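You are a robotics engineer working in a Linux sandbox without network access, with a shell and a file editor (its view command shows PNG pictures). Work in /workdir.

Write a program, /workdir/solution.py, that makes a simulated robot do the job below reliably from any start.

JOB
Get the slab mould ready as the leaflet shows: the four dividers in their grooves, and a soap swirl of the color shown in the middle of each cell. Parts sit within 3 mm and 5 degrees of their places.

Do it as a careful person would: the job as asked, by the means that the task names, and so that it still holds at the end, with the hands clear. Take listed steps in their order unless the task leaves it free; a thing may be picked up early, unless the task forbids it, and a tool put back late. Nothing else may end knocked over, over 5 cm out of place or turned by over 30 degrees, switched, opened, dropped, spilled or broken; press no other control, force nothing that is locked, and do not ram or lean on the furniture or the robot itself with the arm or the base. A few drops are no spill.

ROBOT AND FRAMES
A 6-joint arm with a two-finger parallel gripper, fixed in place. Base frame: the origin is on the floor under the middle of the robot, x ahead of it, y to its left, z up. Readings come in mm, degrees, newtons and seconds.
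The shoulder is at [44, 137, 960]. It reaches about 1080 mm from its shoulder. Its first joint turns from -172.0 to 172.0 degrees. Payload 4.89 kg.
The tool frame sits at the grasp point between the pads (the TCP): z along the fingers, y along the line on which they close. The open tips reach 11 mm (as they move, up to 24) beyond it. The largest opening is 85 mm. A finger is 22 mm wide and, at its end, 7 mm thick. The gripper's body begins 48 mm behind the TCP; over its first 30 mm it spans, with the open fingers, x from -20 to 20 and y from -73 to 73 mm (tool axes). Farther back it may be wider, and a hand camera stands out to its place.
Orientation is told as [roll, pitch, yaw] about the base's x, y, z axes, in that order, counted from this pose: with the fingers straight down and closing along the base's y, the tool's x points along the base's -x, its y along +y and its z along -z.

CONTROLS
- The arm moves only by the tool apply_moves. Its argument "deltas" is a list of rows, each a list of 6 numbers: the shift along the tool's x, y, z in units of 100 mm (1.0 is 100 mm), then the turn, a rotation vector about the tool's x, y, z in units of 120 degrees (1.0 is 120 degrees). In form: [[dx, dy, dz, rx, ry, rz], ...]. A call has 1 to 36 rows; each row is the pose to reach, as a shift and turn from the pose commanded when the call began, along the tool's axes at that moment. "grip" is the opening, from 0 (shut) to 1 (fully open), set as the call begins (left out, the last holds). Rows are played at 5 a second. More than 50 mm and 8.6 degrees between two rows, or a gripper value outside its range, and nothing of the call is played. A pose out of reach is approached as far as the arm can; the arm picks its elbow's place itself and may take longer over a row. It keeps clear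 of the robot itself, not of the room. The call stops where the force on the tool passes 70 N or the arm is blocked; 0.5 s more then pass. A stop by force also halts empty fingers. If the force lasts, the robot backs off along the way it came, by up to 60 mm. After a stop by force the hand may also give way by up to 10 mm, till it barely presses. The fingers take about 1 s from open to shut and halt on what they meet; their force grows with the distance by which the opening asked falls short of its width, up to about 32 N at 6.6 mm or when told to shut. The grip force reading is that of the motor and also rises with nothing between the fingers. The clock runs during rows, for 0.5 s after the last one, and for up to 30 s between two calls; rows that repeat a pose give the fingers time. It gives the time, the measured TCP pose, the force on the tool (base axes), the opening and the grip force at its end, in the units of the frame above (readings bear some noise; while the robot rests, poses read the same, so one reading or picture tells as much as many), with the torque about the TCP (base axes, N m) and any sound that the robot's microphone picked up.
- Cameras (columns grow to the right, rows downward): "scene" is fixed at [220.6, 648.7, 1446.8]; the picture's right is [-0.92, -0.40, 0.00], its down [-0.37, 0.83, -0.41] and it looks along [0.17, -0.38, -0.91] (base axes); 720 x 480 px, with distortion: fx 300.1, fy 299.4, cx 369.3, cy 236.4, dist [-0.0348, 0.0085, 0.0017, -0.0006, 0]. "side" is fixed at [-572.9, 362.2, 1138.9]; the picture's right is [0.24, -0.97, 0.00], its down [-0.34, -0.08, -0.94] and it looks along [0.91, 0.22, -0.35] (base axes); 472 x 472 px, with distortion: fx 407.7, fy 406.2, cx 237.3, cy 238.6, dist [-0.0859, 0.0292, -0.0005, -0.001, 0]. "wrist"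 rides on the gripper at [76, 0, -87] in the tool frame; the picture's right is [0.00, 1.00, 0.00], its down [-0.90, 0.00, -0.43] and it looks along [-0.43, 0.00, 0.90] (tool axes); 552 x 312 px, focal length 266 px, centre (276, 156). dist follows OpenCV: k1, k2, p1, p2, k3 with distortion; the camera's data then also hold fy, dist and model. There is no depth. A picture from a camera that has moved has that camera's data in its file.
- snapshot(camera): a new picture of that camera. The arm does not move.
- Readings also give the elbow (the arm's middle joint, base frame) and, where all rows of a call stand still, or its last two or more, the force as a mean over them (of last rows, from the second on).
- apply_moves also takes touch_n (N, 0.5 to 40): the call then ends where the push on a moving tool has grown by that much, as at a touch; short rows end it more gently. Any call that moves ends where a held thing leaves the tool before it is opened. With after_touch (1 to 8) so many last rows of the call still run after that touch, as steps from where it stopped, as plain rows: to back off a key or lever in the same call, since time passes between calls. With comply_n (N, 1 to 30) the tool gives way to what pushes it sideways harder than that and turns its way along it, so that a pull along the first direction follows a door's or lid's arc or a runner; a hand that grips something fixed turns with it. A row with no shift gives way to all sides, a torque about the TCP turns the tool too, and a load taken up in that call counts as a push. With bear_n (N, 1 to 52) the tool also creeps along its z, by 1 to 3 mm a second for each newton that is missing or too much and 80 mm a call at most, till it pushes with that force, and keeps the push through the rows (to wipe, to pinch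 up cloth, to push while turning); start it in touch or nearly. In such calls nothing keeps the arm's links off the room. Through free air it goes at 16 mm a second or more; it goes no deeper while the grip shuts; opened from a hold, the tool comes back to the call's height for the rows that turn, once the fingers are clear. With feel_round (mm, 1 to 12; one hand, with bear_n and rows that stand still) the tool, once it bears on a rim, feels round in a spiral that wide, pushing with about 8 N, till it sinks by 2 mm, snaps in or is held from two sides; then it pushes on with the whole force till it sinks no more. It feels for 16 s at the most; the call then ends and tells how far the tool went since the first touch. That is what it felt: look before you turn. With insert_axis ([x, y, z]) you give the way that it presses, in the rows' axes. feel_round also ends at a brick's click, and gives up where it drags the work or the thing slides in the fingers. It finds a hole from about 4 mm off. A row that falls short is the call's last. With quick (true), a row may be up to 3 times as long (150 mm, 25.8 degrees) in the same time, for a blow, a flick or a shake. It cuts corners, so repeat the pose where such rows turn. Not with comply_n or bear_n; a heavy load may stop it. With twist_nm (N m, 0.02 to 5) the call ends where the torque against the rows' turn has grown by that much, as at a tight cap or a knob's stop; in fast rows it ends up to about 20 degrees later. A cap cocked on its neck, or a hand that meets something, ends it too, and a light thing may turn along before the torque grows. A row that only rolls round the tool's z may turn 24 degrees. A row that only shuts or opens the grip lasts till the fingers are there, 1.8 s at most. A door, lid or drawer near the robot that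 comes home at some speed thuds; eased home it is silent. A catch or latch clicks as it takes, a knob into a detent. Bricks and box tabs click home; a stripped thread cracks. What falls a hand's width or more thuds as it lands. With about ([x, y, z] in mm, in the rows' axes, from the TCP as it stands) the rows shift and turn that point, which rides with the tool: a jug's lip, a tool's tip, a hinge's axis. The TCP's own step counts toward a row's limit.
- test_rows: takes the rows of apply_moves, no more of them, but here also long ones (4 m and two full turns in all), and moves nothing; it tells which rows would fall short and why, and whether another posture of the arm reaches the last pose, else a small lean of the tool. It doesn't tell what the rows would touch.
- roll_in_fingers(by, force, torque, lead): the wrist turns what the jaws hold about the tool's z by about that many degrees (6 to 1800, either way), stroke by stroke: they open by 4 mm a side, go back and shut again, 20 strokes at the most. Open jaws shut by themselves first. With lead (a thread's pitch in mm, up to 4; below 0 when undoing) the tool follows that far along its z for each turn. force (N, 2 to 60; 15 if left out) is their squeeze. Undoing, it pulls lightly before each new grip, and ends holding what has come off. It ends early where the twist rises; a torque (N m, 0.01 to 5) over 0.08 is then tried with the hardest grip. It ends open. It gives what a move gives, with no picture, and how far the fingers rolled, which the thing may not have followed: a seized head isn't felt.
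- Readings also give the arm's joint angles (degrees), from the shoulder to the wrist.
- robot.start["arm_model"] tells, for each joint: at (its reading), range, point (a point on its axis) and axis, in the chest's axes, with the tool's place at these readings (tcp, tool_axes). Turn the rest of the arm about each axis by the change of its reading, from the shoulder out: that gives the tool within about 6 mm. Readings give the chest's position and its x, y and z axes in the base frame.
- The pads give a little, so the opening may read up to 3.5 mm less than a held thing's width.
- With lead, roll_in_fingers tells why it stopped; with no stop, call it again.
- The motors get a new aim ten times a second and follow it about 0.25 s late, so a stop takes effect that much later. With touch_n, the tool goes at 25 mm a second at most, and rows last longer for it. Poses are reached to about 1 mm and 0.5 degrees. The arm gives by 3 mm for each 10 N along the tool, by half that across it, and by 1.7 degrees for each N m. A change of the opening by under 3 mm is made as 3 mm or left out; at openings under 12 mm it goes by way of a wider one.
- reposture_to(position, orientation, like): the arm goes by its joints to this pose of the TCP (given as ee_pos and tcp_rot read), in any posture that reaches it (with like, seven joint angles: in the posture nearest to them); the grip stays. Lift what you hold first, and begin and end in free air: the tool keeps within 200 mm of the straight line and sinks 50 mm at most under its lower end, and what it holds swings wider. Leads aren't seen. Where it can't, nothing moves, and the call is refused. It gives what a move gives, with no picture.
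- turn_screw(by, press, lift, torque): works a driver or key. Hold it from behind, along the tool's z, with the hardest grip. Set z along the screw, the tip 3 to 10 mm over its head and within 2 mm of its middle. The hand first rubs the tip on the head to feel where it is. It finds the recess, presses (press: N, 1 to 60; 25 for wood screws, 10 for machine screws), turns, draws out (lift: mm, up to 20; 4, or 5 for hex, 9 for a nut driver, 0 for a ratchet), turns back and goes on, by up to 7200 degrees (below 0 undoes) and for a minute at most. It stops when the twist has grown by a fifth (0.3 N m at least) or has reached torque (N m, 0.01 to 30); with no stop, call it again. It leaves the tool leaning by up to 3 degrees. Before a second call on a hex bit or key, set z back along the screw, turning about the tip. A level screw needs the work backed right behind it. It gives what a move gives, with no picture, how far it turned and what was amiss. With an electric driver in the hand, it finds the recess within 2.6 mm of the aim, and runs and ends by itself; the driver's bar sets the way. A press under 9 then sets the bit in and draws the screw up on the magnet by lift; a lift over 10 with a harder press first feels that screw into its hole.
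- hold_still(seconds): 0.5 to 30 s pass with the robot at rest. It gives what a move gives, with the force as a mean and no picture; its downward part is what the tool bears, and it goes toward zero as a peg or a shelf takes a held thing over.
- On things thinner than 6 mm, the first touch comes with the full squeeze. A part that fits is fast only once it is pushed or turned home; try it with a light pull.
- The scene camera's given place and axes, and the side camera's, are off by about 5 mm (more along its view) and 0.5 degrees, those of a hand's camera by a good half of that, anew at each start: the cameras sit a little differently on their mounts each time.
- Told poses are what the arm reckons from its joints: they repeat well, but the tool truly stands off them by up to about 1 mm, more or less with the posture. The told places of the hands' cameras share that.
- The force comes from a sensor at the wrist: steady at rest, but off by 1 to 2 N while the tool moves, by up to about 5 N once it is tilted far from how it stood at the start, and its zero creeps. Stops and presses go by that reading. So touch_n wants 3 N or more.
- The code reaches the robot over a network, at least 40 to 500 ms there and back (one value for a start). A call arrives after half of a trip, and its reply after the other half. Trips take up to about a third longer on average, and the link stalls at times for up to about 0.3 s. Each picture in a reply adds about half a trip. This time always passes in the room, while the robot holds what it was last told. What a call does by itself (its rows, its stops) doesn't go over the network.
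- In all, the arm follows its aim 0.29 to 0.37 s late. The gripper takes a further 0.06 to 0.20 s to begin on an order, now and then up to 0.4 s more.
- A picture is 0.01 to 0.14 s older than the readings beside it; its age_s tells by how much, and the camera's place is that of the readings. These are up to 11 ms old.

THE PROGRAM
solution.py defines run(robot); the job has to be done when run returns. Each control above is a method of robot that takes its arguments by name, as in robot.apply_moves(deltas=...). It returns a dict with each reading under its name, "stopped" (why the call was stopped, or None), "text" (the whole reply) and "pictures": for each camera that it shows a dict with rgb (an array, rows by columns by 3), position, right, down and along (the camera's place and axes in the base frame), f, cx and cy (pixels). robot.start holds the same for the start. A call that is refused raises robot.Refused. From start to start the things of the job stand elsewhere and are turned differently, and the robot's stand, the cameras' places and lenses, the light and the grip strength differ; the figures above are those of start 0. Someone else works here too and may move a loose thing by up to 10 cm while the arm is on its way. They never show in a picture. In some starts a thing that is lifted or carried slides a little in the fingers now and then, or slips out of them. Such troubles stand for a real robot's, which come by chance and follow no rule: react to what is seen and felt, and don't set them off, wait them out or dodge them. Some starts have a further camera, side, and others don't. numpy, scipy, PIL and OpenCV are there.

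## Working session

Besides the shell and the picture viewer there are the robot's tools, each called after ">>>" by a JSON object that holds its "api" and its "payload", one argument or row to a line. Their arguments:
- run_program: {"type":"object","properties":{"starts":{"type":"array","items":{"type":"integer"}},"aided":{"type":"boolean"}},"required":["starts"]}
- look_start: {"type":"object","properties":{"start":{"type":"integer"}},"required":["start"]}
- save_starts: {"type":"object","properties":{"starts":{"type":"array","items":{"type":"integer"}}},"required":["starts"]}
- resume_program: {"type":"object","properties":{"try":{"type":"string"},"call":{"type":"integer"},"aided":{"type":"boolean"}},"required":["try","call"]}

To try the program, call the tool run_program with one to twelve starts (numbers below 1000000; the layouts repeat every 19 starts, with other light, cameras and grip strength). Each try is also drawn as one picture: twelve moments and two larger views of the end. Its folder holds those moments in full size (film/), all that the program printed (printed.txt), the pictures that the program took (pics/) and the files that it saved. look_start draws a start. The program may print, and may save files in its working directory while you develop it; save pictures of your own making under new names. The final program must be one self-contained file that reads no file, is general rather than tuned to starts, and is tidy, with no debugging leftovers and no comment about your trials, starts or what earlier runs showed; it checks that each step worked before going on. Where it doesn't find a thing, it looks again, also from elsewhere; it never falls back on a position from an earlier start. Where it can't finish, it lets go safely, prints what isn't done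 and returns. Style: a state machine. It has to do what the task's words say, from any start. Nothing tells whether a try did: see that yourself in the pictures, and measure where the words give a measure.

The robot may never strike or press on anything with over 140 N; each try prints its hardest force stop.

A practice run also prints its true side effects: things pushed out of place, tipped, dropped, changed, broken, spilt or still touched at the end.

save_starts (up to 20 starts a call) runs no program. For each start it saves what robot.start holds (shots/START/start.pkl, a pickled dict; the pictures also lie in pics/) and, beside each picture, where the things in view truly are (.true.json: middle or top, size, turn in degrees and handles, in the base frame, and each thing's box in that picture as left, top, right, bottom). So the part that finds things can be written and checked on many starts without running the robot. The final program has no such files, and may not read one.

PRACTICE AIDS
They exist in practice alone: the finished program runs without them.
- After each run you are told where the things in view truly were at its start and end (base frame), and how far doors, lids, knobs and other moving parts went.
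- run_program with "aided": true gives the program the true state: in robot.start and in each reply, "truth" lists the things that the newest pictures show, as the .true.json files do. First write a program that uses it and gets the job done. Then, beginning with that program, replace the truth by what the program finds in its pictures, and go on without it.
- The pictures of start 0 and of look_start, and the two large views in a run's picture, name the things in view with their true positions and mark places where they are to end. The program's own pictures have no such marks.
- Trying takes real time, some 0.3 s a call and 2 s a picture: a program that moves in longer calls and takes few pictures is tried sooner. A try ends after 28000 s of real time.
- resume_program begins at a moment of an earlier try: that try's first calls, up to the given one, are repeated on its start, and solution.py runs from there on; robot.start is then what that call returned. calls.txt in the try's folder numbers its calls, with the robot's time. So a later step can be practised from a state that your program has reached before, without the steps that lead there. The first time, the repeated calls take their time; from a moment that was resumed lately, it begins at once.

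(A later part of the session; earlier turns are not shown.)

```bash
cd /workdir && cat src/c_mould.py src/d_divider.py
```

```text
# ---------------------------------------------------------------- edges, and the mould

Edges = namedtuple("Edges", "points seen normals")


def edge_profiles(view, points, tangents, outward, reach):
    """Colour profiles across model edges: the steps (px), profiles, picture places and normals."""
    uv = view.project(points)
    along = unit(view.project(points + tangents) - uv + 1e-9)
    normals = along[:, ::-1] * [-1, 1]
    normals *= np.sign(((view.project(points + outward) - uv) * normals).sum(1))[:, None]
    steps = np.arange(-reach - 3.0, reach + 3.01, 0.25)
    line = uv[:, None] + steps[:, None] * normals[:, None]
    profiles = np.mean([view.pixels(line + k * along[:, None]) for k in (-1, 0, 1)], 0)
    return steps, profiles, uv, normals


def slope(profiles):
    return 4 * gaussian_filter1d(profiles, 3, axis=1, order=1)


def peaks(steps, strength):
    """Sub-pixel place and height of each row's highest peak; the height is 0 if there is none."""
    inner = np.nan_to_num(strength[:, 11:-11])
    rows, top = np.arange(len(inner)), inner.argmax(1)
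    k = top.clip(1, inner.shape[1] - 2)
    a, b, c = inner[rows, k - 1], inner[rows, k], inner[rows, k + 1]
    shift = np.clip(0.5 * (a - c) / np.minimum(a - 2 * b + c, -1e-9), -1, 1)
    clear = (top == k) & np.isfinite(strength[:, 11:-11]).all(1)
    return steps[11 + k] + 0.25 * shift, b * clear


def misfit(view, pose, edges):
    """Distances in pixels from the seen edges to those of a model at pose."""
    return ((edges.seen - view.project(placed(pose, edges.points))) * edges.normals).sum(1)


def rim_model():
    """Points and outward normals of the seam between liner and wood, and of the walls' outside."""
    points, normals, outer = [], [], []
    for axis in (0, 1):
        for sign in (-1, 1):
            normal = sign * np.eye(3)[axis]
            for t in np.arange(8.0 - WALL_HALF[1 - axis], WALL_HALF[1 - axis] - 7.0, 4.0):
                if abs(abs(t) - PITCH[1 - axis] / 2) > 6:
                    for out in (0.0, WALL):
                        points.append(normal * (WALL_HALF[axis] + out) + t * np.eye(3)[1 - axis])
                        normals.append(normal)
                        outer.append(out > 0)
    return np.array(points), np.array(normals), np.array(outer)


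def rim_edges(view, pose, reach):
    points, normals, outer = rim_model()
    outward = normals @ turn(UP * pose[3]).T
    steps, profiles, uv, across = edge_profiles(
        view, placed(pose, points), np.cross(UP, outward), outward, reach)
    rise = slope(profiles)
    warming = slope(tints(profiles)[0])
    strength = np.where(outer[:, None], (rise[..., 2] - rise[..., 0]) * (warming < -0.02),
                        -rise[..., 2] * (warming > 0.02))
    offset, height = peaks(steps, strength)
    against_table = ((local(pose, view.origin) - points) * normals).sum(1) < -5
    good = (height > np.where(outer, 7.0, 14.0)) & (against_table | ~outer)
    return Edges(points[good], (uv + offset[:, None] * across)[good], across[good])


def fit_mould(view, guess):
    """The mould's exact pose near guess and the edges that show it, or None."""
    pose = at_height(guess, RIM).tolist() + [guess[3]]
    pose = np.array(pose)
    for reach in (10, 5, 3, 2):
        edges = rim_edges(view, pose, reach)
        if len(edges.points) < 40:
            return None
        pose = least_squares(lambda p: np.r_[misfit(view, p, edges), 0.3 * (p[2] - RIM)],
                             pose, loss="cauchy", f_scale=reach / 6).x
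    near = np.abs(misfit(view, pose, edges)) < 0.7
    on_ends = np.abs(edges.points[:, 0]) >= WALL_HALF[0]
    if near.mean() < 0.7 or min((near & on_ends).sum(), (near & ~on_ends).sum()) < 12:
        return None
    return pose, Edges(*(field[near] for field in edges))


def calibrate(sights):
    """The hand camera's mount error from (view, mould pose, edges) of one resting mould.

    Returns the mount, the mould's pose and the worst view's misfit in pixels."""
    def misfits(x):
        for view, _, _ in sights:
            view.remount(x[3:])
        pose = np.array([x[0], x[1], RIM, x[2]])
        return [misfit(view, pose, edges) for view, _, edges in sights]

    first = np.r_[sights[0][1][[0, 1, 3]], np.zeros(6)]
    x = least_squares(lambda x: np.concatenate(misfits(x)), first, loss="soft_l1", f_scale=0.4).x
    return x[3:], np.array([x[0], x[1], RIM, x[2]]), max(np.median(np.abs(m)) for m in misfits(x))


def colour_balance(view, mould):
    """Channel gains that make the table round the mould come out grey."""
    points, normals, outer = rim_model()
    ring = points[outer] + 25.0 * normals[outer] - UP * (RIM - TABLE)
    colours = view.colours(placed(mould, ring))
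    colours = colours[np.abs(tints(colours)[0]) < 0.4]
    grey = np.median(colours / colours.mean(1, keepdims=True), 0)
    return (1 / grey).astype(np.float32)


# ---------------------------------------------------------------- dividers

# A divider is held so that the camera looks down on one of its ends.
GRIP_FROM_END, END_IN_VIEW, GRIP_OVER_TOP = 79.0, 73.0, 5.0


def find_dividers(view, kind, centre, reach):
    """Rough poses (middle of the top edge) of the dividers of a kind that stand on a board."""
    image, places = view.plan(at_height(centre, BOARD + TALL / 2), reach, 1.0)
    warmth = tints(cv2.GaussianBlur(image, (0, 0), 0.7))[0]
    blue = (warmth < -0.25).astype(np.uint8)
    if kind == "long":
        mask = blue
    else:
        wood = (warmth > 0.27).astype(np.uint8)
        mask = cv2.morphologyEx(wood, cv2.MORPH_CLOSE, disc(16))
        mask &= (warmth <= 0.27) & (cv2.dilate(blue, disc(20)) == 0)
    count, labels = cv2.connectedComponents(cv2.dilate(mask, disc(1)))
    found = []
    for label in range(1, count):
        points = places[(labels == label) & (mask > 0)]
        if len(points) < 300:
            continue
        (x, y), sizes, yaw = cv2.minAreaRect(points[:, :2].astype(np.float32))
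        yaw += 90 * (sizes[1] > sizes[0])
        if 0.8 < max(sizes) / LENGTH[kind] < 1.3 and min(sizes) < 32:
            found.append(np.array([x, y, BOARD + TALL, wrap(yaw, 180)]))
    return found


def side_edges(view, pose, stations, reach):
    """The two long edges of a divider's top, found as a pair at stations along it."""
    rows = []
    for side in (-1, 1):
        points = np.c_[stations, np.full(len(stations), side * THICK / 2), np.zeros(len(stations))]
        steps, profiles, uv, across = edge_profiles(
            view, placed(pose, points), heading(pose[3]), side * heading(pose[3] + 90), reach)
        rows.append((points, np.linalg.norm(slope(profiles), axis=2), uv, across))
    pair, _ = peaks(steps, np.sqrt(rows[0][1][:, ::-1] * rows[1][1]))
    edges = []
    for side, (points, strength, uv, across) in zip((-1, 1), rows):
        offset, height = peaks(steps, strength * (np.abs(steps - side * pair[:, None]) < 1.6))
        good = (height > 6.0) & (np.abs(offset - side * pair) < 1.1)
        edges.append((points[good], (uv + offset[:, None] * across)[good], across[good]))
    return Edges(*(np.concatenate(fields) for fields in zip(*edges)))


def fit_top_line(view, pose, stations, reach):
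    """Shifts and turns pose so that its top edge lies on the one seen, or gives None."""
    def moved(x):
        return np.r_[pose[:3] + x[0] * heading(pose[3] + 90), pose[3] + x[1]]

    for reach in (reach, 2):
        edges = side_edges(view, pose, stations, reach)
        if len(edges.points) < 28:
            return None
        pose = moved(least_squares(lambda x: misfit(view, moved(x[:2]), edges) - x[2], np.zeros(3),
                                   loss="cauchy", f_scale=reach / 8).x)
    return pose if np.median(np.abs(misfit(view, pose, edges))) < 1.2 else None


def fit_near_end(view, kind, pose, reach):
    """Slides pose along its length to where its end by the camera gives way to wood, or None."""
    shifts = np.arange(-reach - 3.0, reach + 8.0, 0.1)
    strip = np.mean([view.colours(placed(pose, np.c_[
        shifts - LENGTH[kind] / 2, np.full(len(shifts), y), np.zeros(len(shifts))]))
        for y in (-0.8, 0.0, 0.8)], 0)
    warmth = tints(strip)[0]
    fall = np.nan_to_num(gaussian_filter1d(strip[:, 2] - strip[:, 0], 3, order=1))
    ends = [k for k in range(30, len(shifts) - 80)
            if (warmth[k - 15:k - 8] > 0.3).all() and (warmth[k + 8:k + 80] < 0.25).all()]
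    if not ends:
        return None
    shift = shifts[max(ends, key=lambda k: fall[k])]
    camera = local(pose, view.origin)
    # From beyond the end, the outline is that of the divider's foot.
    shift += max(shift - LENGTH[kind] / 2 - camera[0], 0.0) * TALL / camera[2]
    return np.r_[pose[:3] + shift * heading(pose[3]), pose[3]]


def fit_divider(view, kind, guess):
    """The exact pose of a standing divider, seen from above one of its ends, or None."""
    half = LENGTH[kind] / 2
    pose = fit_top_line(view, guess, np.arange(20 - half, half - 30, 2.0), 7)
    return None if pose is None else fit_near_end(view, kind, pose, 30.0)


def fit_held_divider(view, kind, middle):
    """The pose of the divider in the fingers, whose top has its middle near this tool place."""
    guess = np.r_[view.from_tool(middle), bearing(-view.tool[1][:, 0])]
    return fit_top_line(view, guess, np.arange(8.0, 62.0, 1.5) - LENGTH[kind] / 2, 5)


def is_seated(view, slot, mould):
    """Whether a slot has its divider: a long one shows blue, a short one hides the long ones."""
    def bluer(points, others):
        warmth = [tints(view.colours(placed(mould, p)))[0] for p in (points, others)]
        return np.mean(warmth[0] < warmth[1] - 0.18) > 0.7

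    u, v, top = slot.place
    camera = local(mould, view.origin)
    if slot.kind == "long":
        stations = [cell * PITCH[0] + t for cell in (-1, 0, 1) for t in (-26, -22, -18, 18, 22, 26)]
        beyond = v + 5.0 * np.sign(v - camera[1])
        return bluer([(t, v, top) for t in stations], [(t, beyond, top) for t in stations])
    face = -np.sign(camera[1]) * (PITCH[1] - THICK) / 2
    beside = u + 9.0 * np.sign(camera[0] - u)
    heights = np.arange(top - 32.0, top - 23.0, 1.5)
    return bluer([(beside, face, z) for z in heights], [(u, face, z) for z in heights])
```

```bash
cd /workdir && cat src/e_swirl.py src/f_arm.py
```

```text
# ---------------------------------------------------------------- swirls

Swirl = namedtuple("Swirl", "colour centre axis")
SPIRAL_START, SPIRAL_PITCH, SPIRAL_TURNS = 1.95, 4.08, 2.5


def colour_masks(rgb):
    warmth, redness = tints(rgb)
    return {"red": (redness > 0.55) & (warmth - redness < 0.4),
            "yellow": (warmth - redness > 0.62) & (redness > 0.0) & (redness < 0.4),
            "green": redness < -0.25}


def spiral_model():
    """Points on a swirl's top, and how white the spiral makes each."""
    ticks = np.arange(-13.6, 13.7, 0.8)
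    points = np.array([(x, y, 0.0) for x in ticks for y in ticks if np.hypot(x, y) < 13.7])
    t = np.linspace(0, SPIRAL_TURNS, 900)
    line = (SPIRAL_START + SPIRAL_PITCH * t)[:, None] * np.c_[
        np.cos(2 * np.pi * t), np.sin(2 * np.pi * t), 0 * t]
    off = np.linalg.norm(points[:, None] - line, axis=2).min(1)
    return points, np.exp(-off ** 2 / 2)


SPIRAL_POINTS, SPIRAL_WHITE = spiral_model()


def spiral_scores(view, top, axis, reach):
    """Maps of the plane through top: likeness to the spiral, its spin, and each pixel's place."""
    face, step = turn(swing_between(UP, axis)), 0.7
    ticks = np.arange(-int((reach + 13) / step), int((reach + 13) / step) + 1) * step
    x, y = np.meshgrid(ticks, ticks)
    places = np.stack([x, y, 0 * x], -1) @ face.T + top
    uv = view.project(places).astype(np.float32)
    white = np.log(cv2.remap(view.rgb[..., 2], uv[..., 0], uv[..., 1], cv2.INTER_LINEAR,
                             borderMode=cv2.BORDER_CONSTANT, borderValue=np.nan) + 30)
    white = np.nan_to_num(white - cv2.GaussianBlur(white, (9, 9), 2.5)).astype(np.float32)
    x, y = np.meshgrid(np.arange(-18, 19) * step, np.arange(-18, 19) * step)
    r = np.hypot(x, y)
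    window = ((r > 2) & (r < 11.5)).astype(np.float32)
    wave = window * np.exp(1j * (2 * np.pi * (r - SPIRAL_START) / SPIRAL_PITCH - np.arctan2(y, x)))
    reply = cv2.filter2D(white, -1, wave.real) + 1j * cv2.filter2D(white, -1, wave.imag)
    power = np.maximum(cv2.filter2D(white * white, -1, window), 0) + 2e-4 * window.sum()
    score = np.abs(reply) / np.sqrt(power * window.sum() / 2)
    score[np.linalg.norm(places - top, axis=2) > reach] = 0
    return score, -np.degrees(np.angle(reply)), places


def spiral_match(view, top, axis, reach):
    """The best likeness to the spiral in the plane through top: (score, place, face's axes)."""
    score, spin, places = spiral_scores(view, top, axis, reach)
    best = np.unravel_index(score.argmax(), score.shape)
    return float(score[best]), places[best], turn(swing_between(UP, axis)) @ turn(UP * spin[best])


def summits(score, least, radius):
    """The (row, column) of a map's peaks over least, no two within radius."""
    score, found = score.astype(np.float32), []
    while score.max() > least:
        found.append(np.unravel_index(score.argmax(), score.shape))
        cv2.circle(score, (int(found[-1][1]), int(found[-1][0])), radius, 0.0, -1)
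    return found


def find_swirls(view, centre, reach):
    """Rough places of swirls: spirals, and swirl-sized patches of soap colour without one."""
    score, _, places = spiral_scores(view, at_height(centre, BOARD + SWIRL_TALL), UP, reach)
    found = [Swirl(paint_colour(view, places[spot], UP), places[spot] - UP * SWIRL_TALL / 2, UP)
             for spot in summits(score, 0.6, 40)]
    image, places = view.plan(at_height(centre, BOARD + SWIRL_TALL / 2), reach, 1.0)
    for colour, mask in colour_masks(image).items():
        mask = cv2.morphologyEx(mask.astype(np.uint8), cv2.MORPH_CLOSE, disc(11))
        cover = cv2.GaussianBlur(mask.astype(np.float32), (0, 0), 9.0)
        found += [Swirl(colour, places[spot], UP) for spot in summits(cover, 0.35, 30)
                  if all(gap(places[spot], other.centre) > 28 for other in found)]
    return found


def fit_spiral(view, top, face, slack):
    """Refines a spiral's pose; its height may change by about slack. Gives likeness, top, axis."""
    model = (SPIRAL_WHITE - SPIRAL_WHITE.mean()) / SPIRAL_WHITE.std()
    ray = unit(top - view.origin)
    frame = turn(swing_between(UP, -ray))

    def posed(x):
        return top + frame @ x[:3], turn(4 * x[3:]) @ face

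    def shades(x):
        place, axes = posed(x)
        uv = view.project(SPIRAL_POINTS @ axes.T + place)
        return map_coordinates(view.rgb[..., 2], uv.T[::-1], order=1, cval=np.nan)

    shown = np.isfinite(shades(np.zeros(6)))
    if shown.mean() < 0.6:
        return 0.0, top, face[:, 2]
    ramp = np.linalg.qr(np.c_[SPIRAL_POINTS[shown, :2], np.ones(shown.sum())])[0]

    def levelled(values):
        values = np.nan_to_num(values[shown] - np.nanmean(values[shown]))
        return unit(values - ramp @ (ramp.T @ values) + 1e-9)

    wanted = levelled(model)
    x = least_squares(lambda x: np.r_[levelled(shades(x)) - wanted, 0.03 * x[2] / slack],
                      np.zeros(6), max_nfev=30, jac="3-point").x
    place, axes = posed(x)
    return float(levelled(shades(x)) @ wanted), place, axes[:, 2]


def fit_swirl(view, guess, reach, tilts=(0.0,), slack=5.0):
    """The swirl near guess, from the spiral on its top, or None; tilts are tried all round."""
    top = guess.centre + guess.axis * SWIRL_TALL / 2
    tried = [turn(swing_between(UP, guess.axis)) @ turn(tilt * heading(yaw)) @ UP
             for tilt in tilts for yaw in (range(0, 360, 45) if tilt else (0,))]
    matches = sorted((spiral_match(view, top, axis, reach) for axis in tried), key=lambda m: -m[0])
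    fits = [fit_spiral(view, place, face, slack) for score, place, face in matches[:3] if score > 0.4]
    fits = [fit for fit in fits if angle_between(fit[2], guess.axis) < max(tilts) + 22]
    if not fits:
        return None
    likeness, top, axis = max(fits, key=lambda fit: fit[0])
    if likeness < 0.6:
        return None
    return Swirl(paint_colour(view, top, axis), top - axis * SWIRL_TALL / 2, axis)


def paint_colour(view, top, axis):
    face = SPIRAL_POINTS @ turn(swing_between(UP, axis)).T + top
    colours = np.nan_to_num(view.colours(face))
    r, g, b = colours[np.argsort(np.ptp(colours, axis=1))[-250:]].mean(0)
    hue = np.degrees(np.arctan2(np.sqrt(3) * (g - b), 2 * r - g - b))
    return "red" if hue < 25 else "yellow" if hue < 80 else "green"


# ---------------------------------------------------------------- the arm

FINGERS_DOWN = np.diag([-1.0, 1.0, -1.0])
FIRST_AXIS = np.array([60.0, 0.0, 960.0])


def tool_axes(yaw, swing=np.zeros(3)):
    """Axes of a tool that heads along yaw, its camera behind it, then swung off the vertical."""
    return turn(swing) @ turn(UP * yaw) @ FINGERS_DOWN


def swing_between(a, b):
    """The shortest turn from direction a to direction b, as a rotation vector."""
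    return unit(np.cross(a, b) + 1e-12) * angle_between(a, b)


def leaning(yaw, lean):
    """The swing that makes the fingers point ahead along yaw by lean."""
    return heading(yaw - 90) * lean


def arm_posture(place, axes):
    """The first joint's angle and the stretch from shoulder to wrist at this tool pose."""
    wrist = place - 242.0 * axes[:, 2] - FIRST_AXIS
    swivel = bearing(wrist) - np.degrees(np.arcsin(133.3 / max(np.hypot(*wrist[:2]), 140.0)))
    wrist = wrist - 100.0 * unit(np.cross(axes[:, 2], heading(swivel + 90)))
    return swivel, float(np.hypot(wrist @ heading(swivel), wrist[2]))


def outward(place):
    """The heading that points away from the robot at place."""
    return arm_posture(at_height(place, RIM), FINGERS_DOWN)[0]


def nearest_yaw(yaw, towards, period=180.0):
    return towards + wrap(yaw - towards, period)


def in_reach(place, axes):
    return arm_posture(place, axes)[1] < 803.0


class Arm:
    """Moves the tool along straight legs and keeps track of its commanded pose."""

    def __init__(self, robot):
        self.robot = robot
        self.reply = robot.start
        self.place, self.axes = self.measured()

    def measured(self):
        turned = Rotation.from_euler("xyz", self.reply["tcp_rot"], degrees=True).as_matrix()
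        return np.array(self.reply["ee_pos"], float), turned @ FINGERS_DOWN

    @property
    def opening(self):
        return self.reply["grip_width"]

    @property
    def force(self):
        return np.array(self.reply["ft_force"], float)

    @staticmethod
    def parameters(place, axes):
        """Place, swing and yaw, with the yaw on the branch that the last joint can take."""
        swing = swing_between(-UP, axes[:, 2])
        yaw = bearing(-(turn(-swing) @ axes[:, 0]))
        return np.r_[place, swing, nearest_yaw(yaw, arm_posture(place, axes)[0], 360.0)]

    def go(self, *legs, step=40.0, grip=None, rest=1, **options):
        """Goes through the (place, axes) legs; returns whether it got to the end unstopped."""
        here, poses = self.parameters(self.place, self.axes), []
        for place, axes in legs:
            there = self.parameters(np.asarray(place, float), axes)
            change = there - here
            count = max(np.linalg.norm(change[:3]) / step,
                        (np.linalg.norm(change[3:6]) + abs(change[6])) / 8.0, 1.0)
            for share in np.linspace(0, 1, int(np.ceil(count - 1e-6)) + 1)[1:]:
                between = here + share * change
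                poses.append((between[:3], tool_axes(between[6], between[3:6])))
            here = there
        poses += poses[-1:] * rest
        if grip is not None:
            options["grip"] = float(np.clip(grip / FULL_OPENING, 0, 1))
        return all(self.play(poses[k:k + 36], options) for k in range(0, len(poses), 36))

    def play(self, poses, options):
        rows = [np.r_[(place - self.place) @ self.axes / 100,
                      Rotation.from_matrix(self.axes.T @ axes).as_rotvec(degrees=True) / 120].tolist()
                for place, axes in poses]
        self.reply = self.robot.apply_moves(deltas=rows, **options)
        place, axes = self.measured()
        start, (self.place, self.axes) = self.place, poses[-1]
        way = self.place - start
        arrived = not self.reply["stopped"] and np.linalg.norm(place - self.place) < 5
        if not arrived:
            self.place = start + unit(way + 1e-9) * ((place - start) @ unit(way + 1e-9))
        slip = Rotation.from_matrix(axes @ self.axes.T).as_rotvec(degrees=True)
        if np.linalg.norm(place - self.place) > 3 or np.linalg.norm(slip) > 1.5:
            self.place, self.axes = place, axes
        elif arrived and np.linalg.norm(way) > 30:
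            self.place = self.place + 0.3 * (place - self.place)
            self.axes = turn(0.3 * slip) @ self.axes
        return arrived

    def shift(self, vector, **options):
        return self.go((self.place + vector, self.axes), **options)

    def set_grip(self, opening, rest=5):
        self.shift(np.zeros(3), grip=opening, rest=rest)
```

```bash
cd /workdir && cat src/g_job.py
```

```text
# ---------------------------------------------------------------- the job

Slot = namedtuple("Slot", "kind place yaw")
SLOTS = [Slot("long", (0.0, side * PITCH[1] / 2, FLOOR + TALL - RIM), 0.0) for side in (1, -1)] + \
        [Slot("short", (side * PITCH[0] / 2, 0.0, FLOOR + TALL - RIM), 90.0) for side in (1, -1)]
CELLS = {((col - 1) * PITCH[0], (1 - row) * PITCH[1], FLOOR + SWIRL_TALL / 2 - RIM): colour
         for row, colours in enumerate(PLAN) for col, colour in enumerate(colours)}
CARRY = RIM + 85.0              # the TCP's lowest height on the way between places
WORKSPACE = np.array([400.0, 400.0, TABLE])
SWIRL_DEPTH = 18.0              # of a held swirl's middle, along the fingers


class Stuck(Exception):
    """The job cannot be carried on."""


class Job:
    """A state machine: each state is a method that returns the next one."""

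    def __init__(self, robot):
        self.robot, self.arm = robot, Arm(robot)
        self.mount, self.balance, self.margin = np.zeros(6), np.ones(3, np.float32), 16
        self.mould, self.boards, self.swirls, self.vacated = None, {}, [], []
        self.open_slots, self.open_cells = list(SLOTS), list(CELLS)
        self.slot = self.swirl = self.cell = self.held = None
        self.tries = Counter()

    def run(self):
        state = self.survey
        while state:
            try:
                print('STATE',state.__name__,self.arm.reply['time'])
                state = state()
            except (Stuck, self.robot.Refused) as reason:
                state = self.give_up(reason)

    def count(self, task, limit):
        self.tries[task] += 1
        if self.tries[task] > limit:
            raise Stuck(f"{task} failed {limit} times")
        return self.tries[task]

    # ---- looking and moving

    def look(self):
        reply = self.robot.snapshot(camera="wrist")
        self.truth = reply.get('truth',[])
        return HandView(reply["pictures"]["wrist"], self.mount, self.balance, self.arm.opening, self.margin)

    def fixed_views(self):
        return [View(self.robot.snapshot(camera=name)["pictures"][name])
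                for name in self.robot.start["pictures"] if name != "wrist"]

    def travel(self, place, axes, **options):
        """Goes up, across and down, clear of all that is on the table."""
        arm, legs = self.arm, []
        if arm.place[2] < CARRY - 1:
            legs.append((at_height(arm.place, CARRY), arm.axes))
        if place[2] < CARRY - 1:
            legs.append((at_height(place, CARRY), axes))
        if not arm.go(*legs, (place, axes), **options):
            print('  travel stopped',arm.reply['text'])
            return False
        return True

    def look_from(self, camera, yaw, grip=None):
        """A picture with the camera at this place, tilted and drawn in as far as reach demands."""
        for lean in range(0, 60, 3):
            axes = tool_axes(yaw, leaning(outward(camera), lean))
            place = camera - axes @ HandView.CAMERA_PLACE - heading(outward(camera)) * 3 * lean
            if in_reach(place, axes):
                break
        self.travel(place, axes, grip=grip)
        return self.look()

    def slot_pose(self, slot):
        yaw = nearest_yaw(self.mould[3] + slot.yaw, outward(self.mould))
        return np.r_[placed(self.mould, slot.place), yaw]

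    def track_mould(self, view):
        """Updates the mould's pose from a picture; tells whether the picture showed it."""
        fit = fit_mould(view, self.mould)
        if fit is None:
            for _, guess in find_mould(view, self.mould, 160.0):
                fit = fit_mould(view, np.r_[guess[:3], nearest_yaw(guess[3], self.mould[3])])
        if fit is not None:
            if gap(fit[0],self.mould)>1: print('  MOULD MOVED',self.mould,fit[0])
            self.mould = fit[0]
        return fit is not None

    def search_mould(self, guesses):
        """Looks from high up at each guess until the hand's camera has the mould."""
        for guess in guesses:
            yaw = outward(guess)
            view = self.look_from(at_height(guess, RIM + 370.0) - 200.0 * heading(yaw), yaw)
            for _, rough in find_mould(view, guess, 250.0, count=2):
                like = yaw - 90 if self.mould is None else self.mould[3]
                fit = fit_mould(view, np.r_[rough[:3], nearest_yaw(rough[3], like)])
                if fit is not None:
                    self.mould = fit[0]
                    return view
        raise Stuck("the mould was not found")

    def sweep(self):
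        """Places all round the robot's reach, for a search."""
        return [at_height(FIRST_AXIS + 650.0 * heading(yaw), TABLE) for yaw in (60, 30, 90, 0, 120, -30)]

    def refind_mould(self):
        self.count("finding the mould", 8)
        self.search_mould([self.mould] + self.sweep())

    def find_board(self, name):
        """Looks for a board anew: with the fixed cameras, then with the hand's."""
        self.count(f"finding the {name}", 6)
        def views():
            yield from self.fixed_views()
            for guess in self.sweep():
                yaw = outward(guess)
                yield self.look_from(at_height(guess, RIM + 370.0) - 200.0 * heading(yaw), yaw)
        for view in views():
            boards = find_boards(view, WORKSPACE, 600.0)
            if name in boards:
                self.boards[name] = boards[name]
                return
        raise Stuck(f"the board with the {name} was not found")

    # ---- states: getting ready

    def survey(self):
        guesses = []
        for name, picture in self.robot.start["pictures"].items():
            if name != "wrist":
                view = View(picture)
                guesses += find_mould(view, WORKSPACE, 600.0, count=2)
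                self.boards = find_boards(view, WORKSPACE, 600.0) | self.boards
        guesses = [pose for _, pose in sorted(guesses, key=lambda guess: -guess[0])]
        view = self.search_mould(guesses[:3] + self.sweep())
        self.balance = colour_balance(view, self.mould)
        return self.calibrate_camera

    def calibrate_camera(self):
        self.count("calibrating the hand's camera", 4)
        ahead, sights = nearest_yaw(self.mould[3], outward(self.mould), 90.0), []
        for spin, height, back, aside in ((0, 290, 110, 80), (0, 180, 125, 0), (0, 290, 110, -80),
                                          (-80, 190, 130, 0), (80, 190, 130, 0)):
            yaw = ahead + spin
            view = self.look_from(self.mould[:3] + height * UP - back * heading(yaw)
                                  + aside * heading(yaw + 90), yaw)
            fit = fit_mould(view, self.mould)
            if fit is None:
                self.refind_mould()
                return self.calibrate_camera
            sights.append((view, *fit))
        mount, self.mould, worst = calibrate(sights)
        print('  calibrated',mount.round(2),self.mould.round(2),round(worst,2),self.balance)
        if worst > 0.6:
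            return self.calibrate_camera
        self.mount, self.margin = mount, 4
        return self.inspect

    def inspect(self):
        """Looks into the mould, notes what is in place and picks the next step."""
        yaw = nearest_yaw(self.mould[3] + 90, outward(self.mould))
        before = self.mould
        view = self.look_from(self.mould[:3] + 215.0 * UP - 90.0 * heading(yaw), yaw, FULL_OPENING)
        if not self.track_mould(view):
            self.refind_mould()
        if gap(before, self.mould) > 8 or abs(before[3] - self.mould[3]) > 8:
            return self.inspect
        self.open_slots = [s for s in SLOTS if not is_seated(view, s, self.mould)]
        if self.open_slots:
            self.slot = self.open_slots[0]
            return self.fetch_divider
        self.open_cells, misplaced = [], None
        for cell, colour in CELLS.items():
            middle = placed(self.mould, cell)
            swirl = fit_swirl(view, Swirl(colour, middle, UP), 22.0, slack=0.3)
            if swirl is None:
                self.open_cells.append(cell)
                continue
            if cell==self.cell or gap(swirl.centre, middle) > 1.8: print('  cell',cell[:2],swirl.colour,(swirl.centre-middle).round(1),round(angle_between(swirl.axis,UP),1))
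            if swirl.colour != colour or gap(swirl.centre, middle) > 1.8:
                misplaced = swirl
                self.open_cells.append(cell)
        if misplaced:
            self.swirl = misplaced
            return self.fetch_swirl
        return self.choose_swirl if self.open_cells else self.finish

    # ---- states: dividers

    def spot_divider(self, kind):
        """The rough pose of a divider of this kind on its board, or None."""
        if "dividers" not in self.boards:
            self.find_board("dividers")
        board = self.boards["dividers"]
        yaw = nearest_yaw(board[3] + 90, outward(board))
        for aside in (0.0, 70.0, -70.0):
            view = self.look_from(board[:3] + 300.0 * UP - 130.0 * heading(yaw)
                                  + aside * heading(yaw + 90), yaw, FULL_OPENING)
            found = find_dividers(view, kind, board, 260.0)
            found = [pose for pose in found if not self.in_mould(pose)]
            if found:
                return min(found, key=lambda pose: gap(pose, self.mould))
        return None

    def in_mould(self, point, margin=0.0):
        return (np.abs(local(self.mould, point[:3])[:2]) < np.add(WALL_HALF, margin)).all()

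    @staticmethod
    def divider_grip(kind, pose, from_end=GRIP_FROM_END):
        """Where the TCP is when it holds a divider at pose."""
        return placed(pose, (from_end - LENGTH[kind] / 2, 0.0, GRIP_OVER_TOP))

    def fetch_divider(self):
        kind, arm = self.slot.kind, self.arm
        self.count(f"fetching a {kind} divider", 12)
        pose = self.spot_divider(kind)
        if pose is None:
            self.find_board("dividers")
            return self.fetch_divider
        for _ in range(4):
            pose[3] = nearest_yaw(pose[3], outward(pose))
            above = self.divider_grip(kind, pose, END_IN_VIEW) + 90.0 * UP
            self.travel(above, tool_axes(pose[3]), grip=50.0)
            view = self.look()
            exact = fit_divider(view, kind, pose)
            print('  divider',pose.round(1),exact if exact is None else exact.round(2))
            if exact is None:
                near = [p for p in find_dividers(view, kind, pose, 160.0) if gap(p, pose) < 30]
                if not near:
                    return self.fetch_divider
                pose = near[0]
                continue
            shift, pose = local(pose, exact[:3]), exact
            if abs(shift[1]) < 2.5 and abs(shift[0]) < 12:
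                break
        else:
            return self.fetch_divider
        grip, axes = self.divider_grip(kind, pose, END_IN_VIEW), tool_axes(pose[3])
        arm.go((grip + 50.0 * UP, axes), (grip + 28.0 * UP, axes), step=15.0, grip=22.0, rest=3)
        if arm.go((grip, axes), step=3.0, touch_n=5.0) and self.take_divider(pose):
            arm.shift(25.0 * UP, step=8.0, touch_n=12.0)
            return self.carry_divider
        arm.set_grip(22.0)
        arm.shift(60.0 * UP)
        return self.fetch_divider

    def take_divider(self, pose):
        """With the open fingers astride a standing divider, finds its end and shuts them on it."""
        kind, arm = self.slot.kind, self.arm
        for _ in range(3):
            exact = fit_divider(self.look(), kind, pose)
            print('  astride',pose.round(2),exact if exact is None else exact.round(2))
            if exact is not None:
                arm.go((self.divider_grip(kind, exact), tool_axes(exact[3])), step=5.0, touch_n=5.0)
                arm.set_grip(0.0)
                place, axes = arm.measured()
                self.held = (exact[:3] - place) @ axes * [1, 0, 1]
                return self.holds(THICK)
            arm.shift(10.0 * arm.axes[:, 0], step=5.0, touch_n=5.0)
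        return False

    def holds(self, width):
        return width - 2.5 < self.arm.opening < width + 2.5 and self.arm.reply["grasp_force"] > 3

    def carry_divider(self):
        """Brings the divider over the mould, its end over the wood, and sees if it has slid."""
        kind, arm = self.slot.kind, self.arm
        self.count("carrying a divider", 16)
        goal, before = self.slot_pose(self.slot), self.mould
        camera = HandView.CAMERA_PLACE + HandView.CAMERA_AXES @ self.mount[:3]
        end = self.held + [LENGTH[kind] / 2, 0.0, 0.0]
        behind = camera + (end - camera) * (85.0 - camera[2]) / (end[2] - camera[2])
        wall = placed(goal, (-LENGTH[kind] / 2 - 1.0 - WALL / 2, 0.0, 0.0))
        self.travel(at_height(wall + behind[0] * heading(goal[3]), RIM + 85.0), tool_axes(goal[3]))
        view = self.look()
        if not self.holds(THICK):
            return self.recover
        if not self.track_mould(view):
            self.refind_mould()
        if gap(before, self.mould) > 2 or abs(before[3] - self.mould[3]) > 1:
            return self.carry_divider
        held = fit_held_divider(view, kind, self.held)
        held = None if held is None else fit_near_end(view, kind, held, 10.0)
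        print('  carried',self.held.round(2),held if held is None else view.to_tool(held[:3]).round(2),self.dbg('divider'))
        if held is None or abs(view.to_tool(held[:3])[0] - self.held[0]) > 2.2:
            return self.regrip_divider
        return self.line_up_divider

    def dbg(self,name):
        p,a=self.arm.measured()
        return [(((np.array(t['centre'])-p)@a).round(1),t['tilt']) for t in self.truth if t['name'].endswith(name) and t['centre'][2]>800]

    def line_up_divider(self):
        """Brings the divider just over its grooves, in the arm's steps of 1 mm and 0.5 degrees."""
        kind, arm = self.slot.kind, self.arm
        self.count("seating a divider", 14)
        goal = self.slot_pose(self.slot)
        grip, axes = self.divider_grip(kind, goal), tool_axes(goal[3])
        arm.go((at_height(grip, arm.place[2]), axes), step=20.0, rest=0)
        if not arm.go((grip + (RIM - FLOOR + 4.0) * UP, axes), step=5.0, touch_n=6.0):
            return self.regrip_divider
        for _ in range(4):
            view = self.look()
            if not self.holds(THICK):
                return self.recover
            if not self.track_mould(view) or gap(goal, self.slot_pose(self.slot)) > 5:
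                return self.carry_divider
            held = fit_held_divider(view, kind, self.held)
            if held is None:
                return self.regrip_divider
            goal = self.slot_pose(self.slot)
            spin = round(2 * wrap(goal[3] - held[3], 180)) / 2
            foot = held[:3] + TALL * view.tool[1][:, 2]
            shift = goal[:3] - view.tool[0] - turn(spin * UP) @ (foot - view.tool[0])
            steps = [at_height(np.floor(shift) + (i, j, 0), 0.0) for i in (0, 1) for j in (0, 1)]
            step = min(steps, key=lambda s: np.hypot(*((s - shift) @ turn(UP * goal[3]))[:2] * (1, 2)))
            print('  error',local(goal,foot)[:2].round(2),round(wrap(goal[3]-held[3],180),2),step,spin,view.to_tool(held[:3]).round(2),self.dbg('divider'))
            if not spin and not step.any():
                break
            arm.go((arm.place + step, turn(spin * UP) @ arm.axes), rest=2)
        return self.seat_divider

    def seat_divider(self):
        """Wiggles the divider into its grooves and lowers it until it stands on the floor."""
        arm = self.arm
        start = at_height(arm.place, RIM + TALL + self.held[2])
        along, across = arm.axes[:, 0], arm.axes[:, 1]
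        legs = [(start + 1.2 * (a * along + b * across) - (1 + 0.6 * k) * UP, arm.axes)
                for k, a in enumerate((0, 1, -1, 0, 1, -1)) for b in (1, 1, -1, -1)]
        if arm.go(*legs, (start - 5.0 * UP, arm.axes), touch_n=16.0):
            arm.go((start - (RIM - FLOOR + 4.0) * UP, arm.axes), step=2.0, touch_n=8.0)
        proud = arm.place[2] - start[2] + RIM - FLOOR
        print('  seat depth',round(proud,1),arm.force,arm.opening)
        if not self.holds(THICK):
            return self.recover
        if abs(proud) > 2.5:
            arm.go((at_height(arm.place, CARRY + 20.0), arm.axes), step=6.0, touch_n=15.0)
            return self.regrip_divider
        arm.set_grip(16.0)
        arm.shift(40.0 * UP, step=15.0)
        return self.inspect

    def regrip_divider(self):
        """Stands the held divider on the mould's wall, which levels it, and takes it anew."""
        kind, arm = self.slot.kind, self.arm
        self.count("taking a divider anew", 12)
        wall = np.sign(self.slot.place[:2]) * np.add(WALL_HALF, WALL / 2)
        stand = self.slot_pose(Slot(kind, (*wall, TALL), self.slot.yaw))
        grip, axes = self.divider_grip(kind, stand), tool_axes(stand[3])
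        arm.go((at_height(arm.place, grip[2] + 60.0), arm.axes), (grip + 60.0 * UP, axes), step=20.0)
        arm.go((grip - 15.0 * UP, axes), step=2.0, touch_n=9.0)
        print('  stood',(arm.place-grip).round(1))
        if not self.holds(THICK):
            return self.recover
        arm.set_grip(13.0)
        arm.go((self.divider_grip(kind, stand, END_IN_VIEW), axes), step=5.0)
        if not self.take_divider(stand):
            return self.recover
        arm.shift(25.0 * UP, step=10.0)
        return self.line_up_divider

    def recover(self):
        print('  LOST',self.arm.reply['text'])
        self.arm.go((at_height(self.arm.place,1000),self.arm.axes))
        self.fixed_views()
        self.look()
        print(self.truth)
        if self.open_slots: raise Stuck('lost')
        self.swirls=[]
        return self.inspect

    # ---- states: swirls

    def spot_swirls(self):
        if "swirls" not in self.boards:
            self.find_board("swirls")
        board = self.boards["swirls"]
        yaw = outward(board)
        view = self.look_from(board[:3] + 270.0 * UP - 170.0 * heading(yaw), yaw, FULL_OPENING)
        self.swirls = [s for s in find_swirls(view, board, 260.0) if not self.in_mould(s.centre, 10.0)]
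        print('  swirls',[(s.colour,s.centre[:2].round()) for s in self.swirls])

    def choose_swirl(self):
        wanted = {CELLS[cell] for cell in self.open_cells}
        if not any(s.colour in wanted for s in self.swirls):
            self.count("finding the swirls", 8)
            self.spot_swirls()
            return self.choose_swirl
        self.swirl = min((s for s in self.swirls if s.colour in wanted),
                         key=lambda s: gap(s.centre, FIRST_AXIS))
        self.swirls = [s for s in self.swirls if s is not self.swirl]
        return self.fetch_swirl

    def plan_swirl_grip(self, swirl, others):
        """The tool pose that takes a swirl by its side, as nearly along its axis as reach allows."""
        out, best = outward(swirl.centre), None
        axis = UP if angle_between(swirl.axis, UP) < 5 else swirl.axis
        for lean in range(0, 60, 2):
            along = turn(leaning(out, lean)) @ -axis
            for spin in range(-90, 91, 10):
                axes = tool_axes(out + spin, swing_between(-UP, along))
                place = swirl.centre - (SWIRL_DEPTH + 0.08 * lean) * along
                if abs(axes[:, 1] @ axis) > 0.05 or not in_reach(place + 30 * UP, axes):
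                    continue
                fingers = [swirl.centre + y * axes[:, 1] + x * axes[:, 0] for y in (-30, 30) for x in (-9, 0, 9)]
                room = min([gap(f, other.centre) - SWIRL_RADIUS for f in fingers for other in others] + [20.0])
                cost = lean + 0.03 * abs(spin) + 2.0 * (20.0 - room) + 60 * abs(axes[2, 1])
                if best is None or cost < best[0]:
                    best = cost, place, axes
        return best and best[1:]

    def fetch_swirl(self):
        arm, rough = self.arm, self.swirl
        self.count("fetching a swirl", 40)
        yaw = outward(rough.centre)
        if self.in_mould(rough.centre):
            yaw = nearest_yaw(self.mould[3] + 90, yaw)
        view = self.look_from(at_height(rough.centre, BOARD + 185.0) - 105.0 * heading(yaw), yaw, 60.0)
        swirl = fit_swirl(view, rough, 25.0, tilts=(0.0, 22.0))
        print('  swirl',swirl and (swirl.colour,swirl.centre.round(1),round(angle_between(swirl.axis,UP),1)),[(t['name'],t['centre'],t['tilt']) for t in self.truth if gap(t['centre'],rough.centre)<30])
        cells = [cell for cell in self.open_cells if swirl and CELLS[cell] == swirl.colour]
        if not cells:
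            self.swirls = []
            return self.choose_swirl
        self.cell = min(cells, key=lambda cell: gap(placed(self.mould, cell), swirl.centre))
        others = [s for s in find_swirls(view, swirl.centre, 90.0) + self.swirls if gap(s.centre, swirl.centre) > 28]
        place, axes = self.plan_swirl_grip(swirl, others)
        if self.in_mould(swirl.centre):
            place, axes = at_height(swirl.centre, FLOOR + SWIRL_TALL / 2 + SWIRL_DEPTH), tool_axes(yaw)
        print('  grip',place.round(1),Arm.parameters(place,axes)[3:].round(1))
        arm.go((place + 55.0 * UP, axes), (place + 25.0 * UP, axes), step=25.0, grip=41.0, rest=2)
        if arm.go((place, axes), step=3.0, touch_n=5.0):
            arm.set_grip(0.0)
            if self.holds(2 * SWIRL_RADIUS):
                self.held = Swirl(swirl.colour, (swirl.centre - place) @ axes, swirl.axis @ axes)
                if angle_between(swirl.axis, UP) < 5 and not self.in_mould(swirl.centre):
                    self.vacated.append(swirl.centre)
                arm.shift(30.0 * UP, step=10.0)
                return self.set_swirl if angle_between(self.held.axis, -UP) < 10 else self.restand_swirl
            print('  grasp failed',arm.opening)
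            arm.set_grip(44.0)
        arm.shift(40.0 * UP)
        self.swirls = []
        return self.choose_swirl

    def upright_grip(self, centre, yaw):
        """The tool pose that has the held swirl stand upright at centre."""
        axes = tool_axes(yaw)
        axes = turn(swing_between(axes @ self.held.axis, UP)) @ axes
        return centre - axes @ self.held.centre, axes

    def measure_held_swirl(self, view):
        guess = Swirl(None, view.from_tool(self.held.centre), view.tool[1] @ self.held.axis)
        swirl = fit_swirl(view, guess, 12.0, tilts=(0.0, 15.0), slack=0.3)
        if swirl is not None:
            new = Swirl(swirl.colour, view.to_tool(swirl.centre), swirl.axis @ view.tool[1])
            print('  in hand',self.held.centre.round(1),new.centre.round(1),round(angle_between(new.axis,self.held.axis),1),self.arm.opening,self.dbg('swirl'))
            if np.linalg.norm(new.centre - self.held.centre) > 2.5 or angle_between(new.axis, self.held.axis) > 4:
                self.held = new
        else: print('  in hand: not seen',self.dbg('swirl'))

    def lower_swirl(self, place, axes):
        arm = self.arm
        arm.go((place + 50.0 * UP, axes), step=20.0, rest=0)
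        if arm.go((place + 5.0 * UP, axes), step=4.0, touch_n=5.0):
            arm.shift(-17.0 * UP, step=1.0, touch_n=3.0)
        print('  lowered',(arm.place-place).round(1),arm.opening)

    def release_swirl(self):
        self.arm.set_grip(37.0)
        self.arm.shift(45.0 * UP, step=15.0)

    def restand_swirl(self):
        spot = min(self.vacated, key=lambda p: gap(p, FIRST_AXIS))
        place, axes = self.upright_grip(spot, outward(spot))
        self.travel(at_height(place, CARRY), axes)
        self.lower_swirl(place, axes)
        self.release_swirl()
        self.swirl = Swirl(self.held.colour, spot, UP)
        return self.fetch_swirl

    def set_swirl(self):
        arm = self.arm
        self.count("setting a swirl", 40)
        yaw = nearest_yaw(self.mould[3] + 90, outward(self.mould))
        place, axes = self.upright_grip(placed(self.mould, self.cell), yaw)
        self.travel(at_height(place, CARRY + 15.0), axes)
        view = self.look()
        if not self.holds(2 * SWIRL_RADIUS):
            return self.recover
        before = self.mould
        if not self.track_mould(view):
            self.refind_mould()
        if gap(before, self.mould) > 8:
            return self.set_swirl
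        self.measure_held_swirl(view)
        yaw = nearest_yaw(self.mould[3] + 90, yaw)
        middle = placed(self.mould, self.cell)
        self.lower_swirl(*self.upright_grip(middle, yaw))
        swirl = fit_swirl(self.look(), Swirl(None, middle, UP), 12.0, slack=0.3)
        print('  standing',swirl and ((swirl.centre-middle).round(1),round(angle_between(swirl.axis,UP),1)))
        if swirl is not None and gap(swirl.centre, middle) > 1.2:
            there = arm.place + at_height(middle - swirl.centre, 3.0)
            arm.go((arm.place + 3.0 * UP, arm.axes), (there, arm.axes), step=2.0, touch_n=5.0)
            arm.shift(-7.0 * UP, step=1.0, touch_n=3.0)
        self.release_swirl()
        return self.inspect

    # ---- states: the end

    def finish(self):
        print("The mould is ready: four dividers and nine swirls are in place.")

    def give_up(self, reason):
        print(f"Not finished: {reason}.")
        self.fixed_views()


def run(robot):
    np.set_printoptions(precision=2,suppress=True,linewidth=170)
    Job(robot).run()
```

```bash
cd /workdir && cat dev.py mo.py x_drop.py build.sh; ls runs; ls runs/009_start12 runs/009_start12/pics | head -80; cat runs/009_start12/printed.txt | head -40
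```

```text
import json,glob,time,sys,pickle
import warnings; warnings.filterwarnings('ignore')
for f in sorted(glob.glob('/workdir/src/[a-f]_*.py')): exec(compile(open(f).read(),f,'exec'))
from mo import mont
np.set_printoptions(precision=2,suppress=True,linewidth=170)
def pic(run,n,cam='wrist'):
    d=f'{run:03d}_*' if isinstance(run,int) else f'{run[0]:03d}_start{run[1]}'
    b=glob.glob(f'/workdir/runs/{d}/pics/{n:03d}_{cam}.json')[0][:-5]
    p=json.load(open(b+'.json')); p['rgb']=cv2.imread(b+'.png')[...,::-1]; return p
def show(v): return np.nan_to_num(v if isinstance(v,np.ndarray) else v.rgb,nan=90)[...,::-1].clip(0,255).astype(np.uint8).copy()
import sys,cv2,numpy as np
def mont(ims,cols,out,scale=1):
    ims=[cv2.resize(i,None,fx=scale,fy=scale,interpolation=cv2.INTER_CUBIC) for i in ims]
    h=max(i.shape[0] for i in ims); w=max(i.shape[1] for i in ims)
    ims=[cv2.copyMakeBorder(i,0,h-i.shape[0],0,w-i.shape[1],0) for i in ims]
    while len(ims)%cols: ims.append(np.zeros_like(ims[0]))
    cv2.imwrite(out,np.vstack([np.hstack(ims[k:k+cols]) for k in range(0,len(ims),cols)]))
if __name__=='__main__':
    out,cols,scale=sys.argv[1],int(sys.argv[2]),float(sys.argv[3])
    ims=[]
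    for f in sys.argv[4:]:
        im=cv2.imread(f); cv2.putText(im,f.split('/')[-1][:-4],(3,12),0,.4,(255,0,255),1); ims.append(im)
    mont(ims,cols,out,scale)

import pickle
class T(Job):
    n=0
    def carry_divider(self):
        arm=self.arm; kind=self.slot.kind
        if not hasattr(self,'rng'):
            self.rng=np.random.default_rng(int(abs(self.mount[0])*1e5)); self.mode=self.rng.random()<.55
        if self.mode and kind=='long': return Job.carry_divider(self)
        goal=self.slot_pose(self.slot)
        arm.go((at_height(arm.place,RIM+75),arm.axes))
        a=Arm.parameters(arm.place,arm.axes); b=Arm.parameters(at_height(self.divider_grip(kind,goal),RIM+75),tool_axes(goal[3]))
        f=self.rng.uniform(0.0,1.0); L=np.linalg.norm((b-a)[:3]); n=int(max(L/25,abs(b[6]-a[6])/6))
        pose=lambda t:((a+t*(b-a))[:3],tool_axes((a+t*(b-a))[6]))
        f0=max(f-2/n,0)
        arm.go(pose(f0),step=25)
        arm.go(pose(min(f0+6/n,1)),step=25,grip=12)
        c=at_height(pose(f)[0],TABLE)
        arm.go((at_height(arm.place,950),arm.axes),grip=0)
        rec=dict(kind=kind,mount=self.mount,balance=self.balance,mould=self.mould,boards=self.boards,c=c,seated=[tuple(s) for s in SLOTS if s not in self.open_slots],far=[],near=[],truth=[])
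        def shot(cam,yaw,key):
            self.travel(cam-tool_axes(yaw)@HandView.CAMERA_PLACE,tool_axes(yaw))
            r=self.robot.snapshot(camera='wrist'); rec[key].append(r['pictures']['wrist'])
            for t in r['truth']:
                if t not in rec['truth']: rec['truth'].append(t)
        for spin in (-135,-45,45,135):
            yaw=outward(c)+spin; shot(c+300*UP-110*heading(yaw),yaw,'far')
        T_=[t for t in rec['truth'] if t['name']==kind+' divider' and (t['tilt'] or t['centre'][2] not in(766,771)) and t['centre'] not in getattr(self,'old',[])]
        print('DROP',kind,round(f,2),c.round(),T_)
        if T_:
            t=T_[0]; self.old=getattr(self,'old',[])+[t['centre']]; rec['target']=t
            c=at_height(t['centre'],TABLE)
            for spin in (135,45,-45,-135):
                yaw=outward(c)+spin; shot(c+230*UP-85*heading(yaw),yaw,'near')
        pickle.dump(rec,open(f'drop{self.n}.pkl','wb'))
        self.n+=1
        if self.n==2: return None
        self.slot=SLOTS[3]; return self.fetch_divider
def run(robot):
    np.set_printoptions(precision=2,suppress=True,linewidth=170)
    import builtins
    global print
    print=lambda *a: builtins.print(*a) if a[0] in('DROP',) or 'Not' in a[0] else None
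    T(robot).run()
#!/bin/bash
cd /workdir; cat src/[a-z]_*.py > solution.py; python3 -c "import ast;ast.parse(open('solution.py').read())"; wc -l solution.py
002_start3
003_start0
004_start0
005_start0
005_start1
005_start2
006_start1
007_start1
008_start3
008_start4
008_start5
008_start6
008_start7
008_start8
009_start10
009_start11
009_start12
009_start13
009_start14
009_start15
009_start16
009_start9
runs/009_start12:
calls.txt
film
film.png
pics
printed.txt
solution.py

runs/009_start12/pics:
000_scene.json
000_scene.png
000_side.json
000_side.png
000_wrist.json
000_wrist.png
002_wrist.json
002_wrist.png
005_wrist.json
005_wrist.png
007_wrist.json
007_wrist.png
010_wrist.json
010_wrist.png
013_wrist.json
013_wrist.png
016_wrist.json
016_wrist.png
018_wrist.json
018_wrist.png
021_wrist.json
021_wrist.png
023_wrist.json
023_wrist.png
025_wrist.json
025_wrist.png
029_wrist.json
029_wrist.png
036_wrist.json
036_wrist.png
039_wrist.json
039_wrist.png
042_wrist.json
042_wrist.png
045_wrist.json
045_wrist.png
048_wrist.json
048_wrist.png
051_wrist.json
051_wrist.png
054_wrist.json
054_wrist.png
057_wrist.json
057_wrist.png
060_wrist.json
060_wrist.png
063_wrist.json
063_wrist.png
066_wrist.json
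066_wrist.png
069_wrist.json
069_wrist.png
072_wrist.json
072_wrist.png
075_wrist.json
075_wrist.png
078_wrist.json
078_wrist.png
081_wrist.json
081_wrist.png
084_wrist.json
084_wrist.png
087_wrist.json
087_wrist.png
090_wrist.json
090_wrist.png
093_wrist.json
093_wrist.png
096_wrist.json
096_wrist.png
099_wrist.json
Not finished: seating a divider failed 14 times.
```

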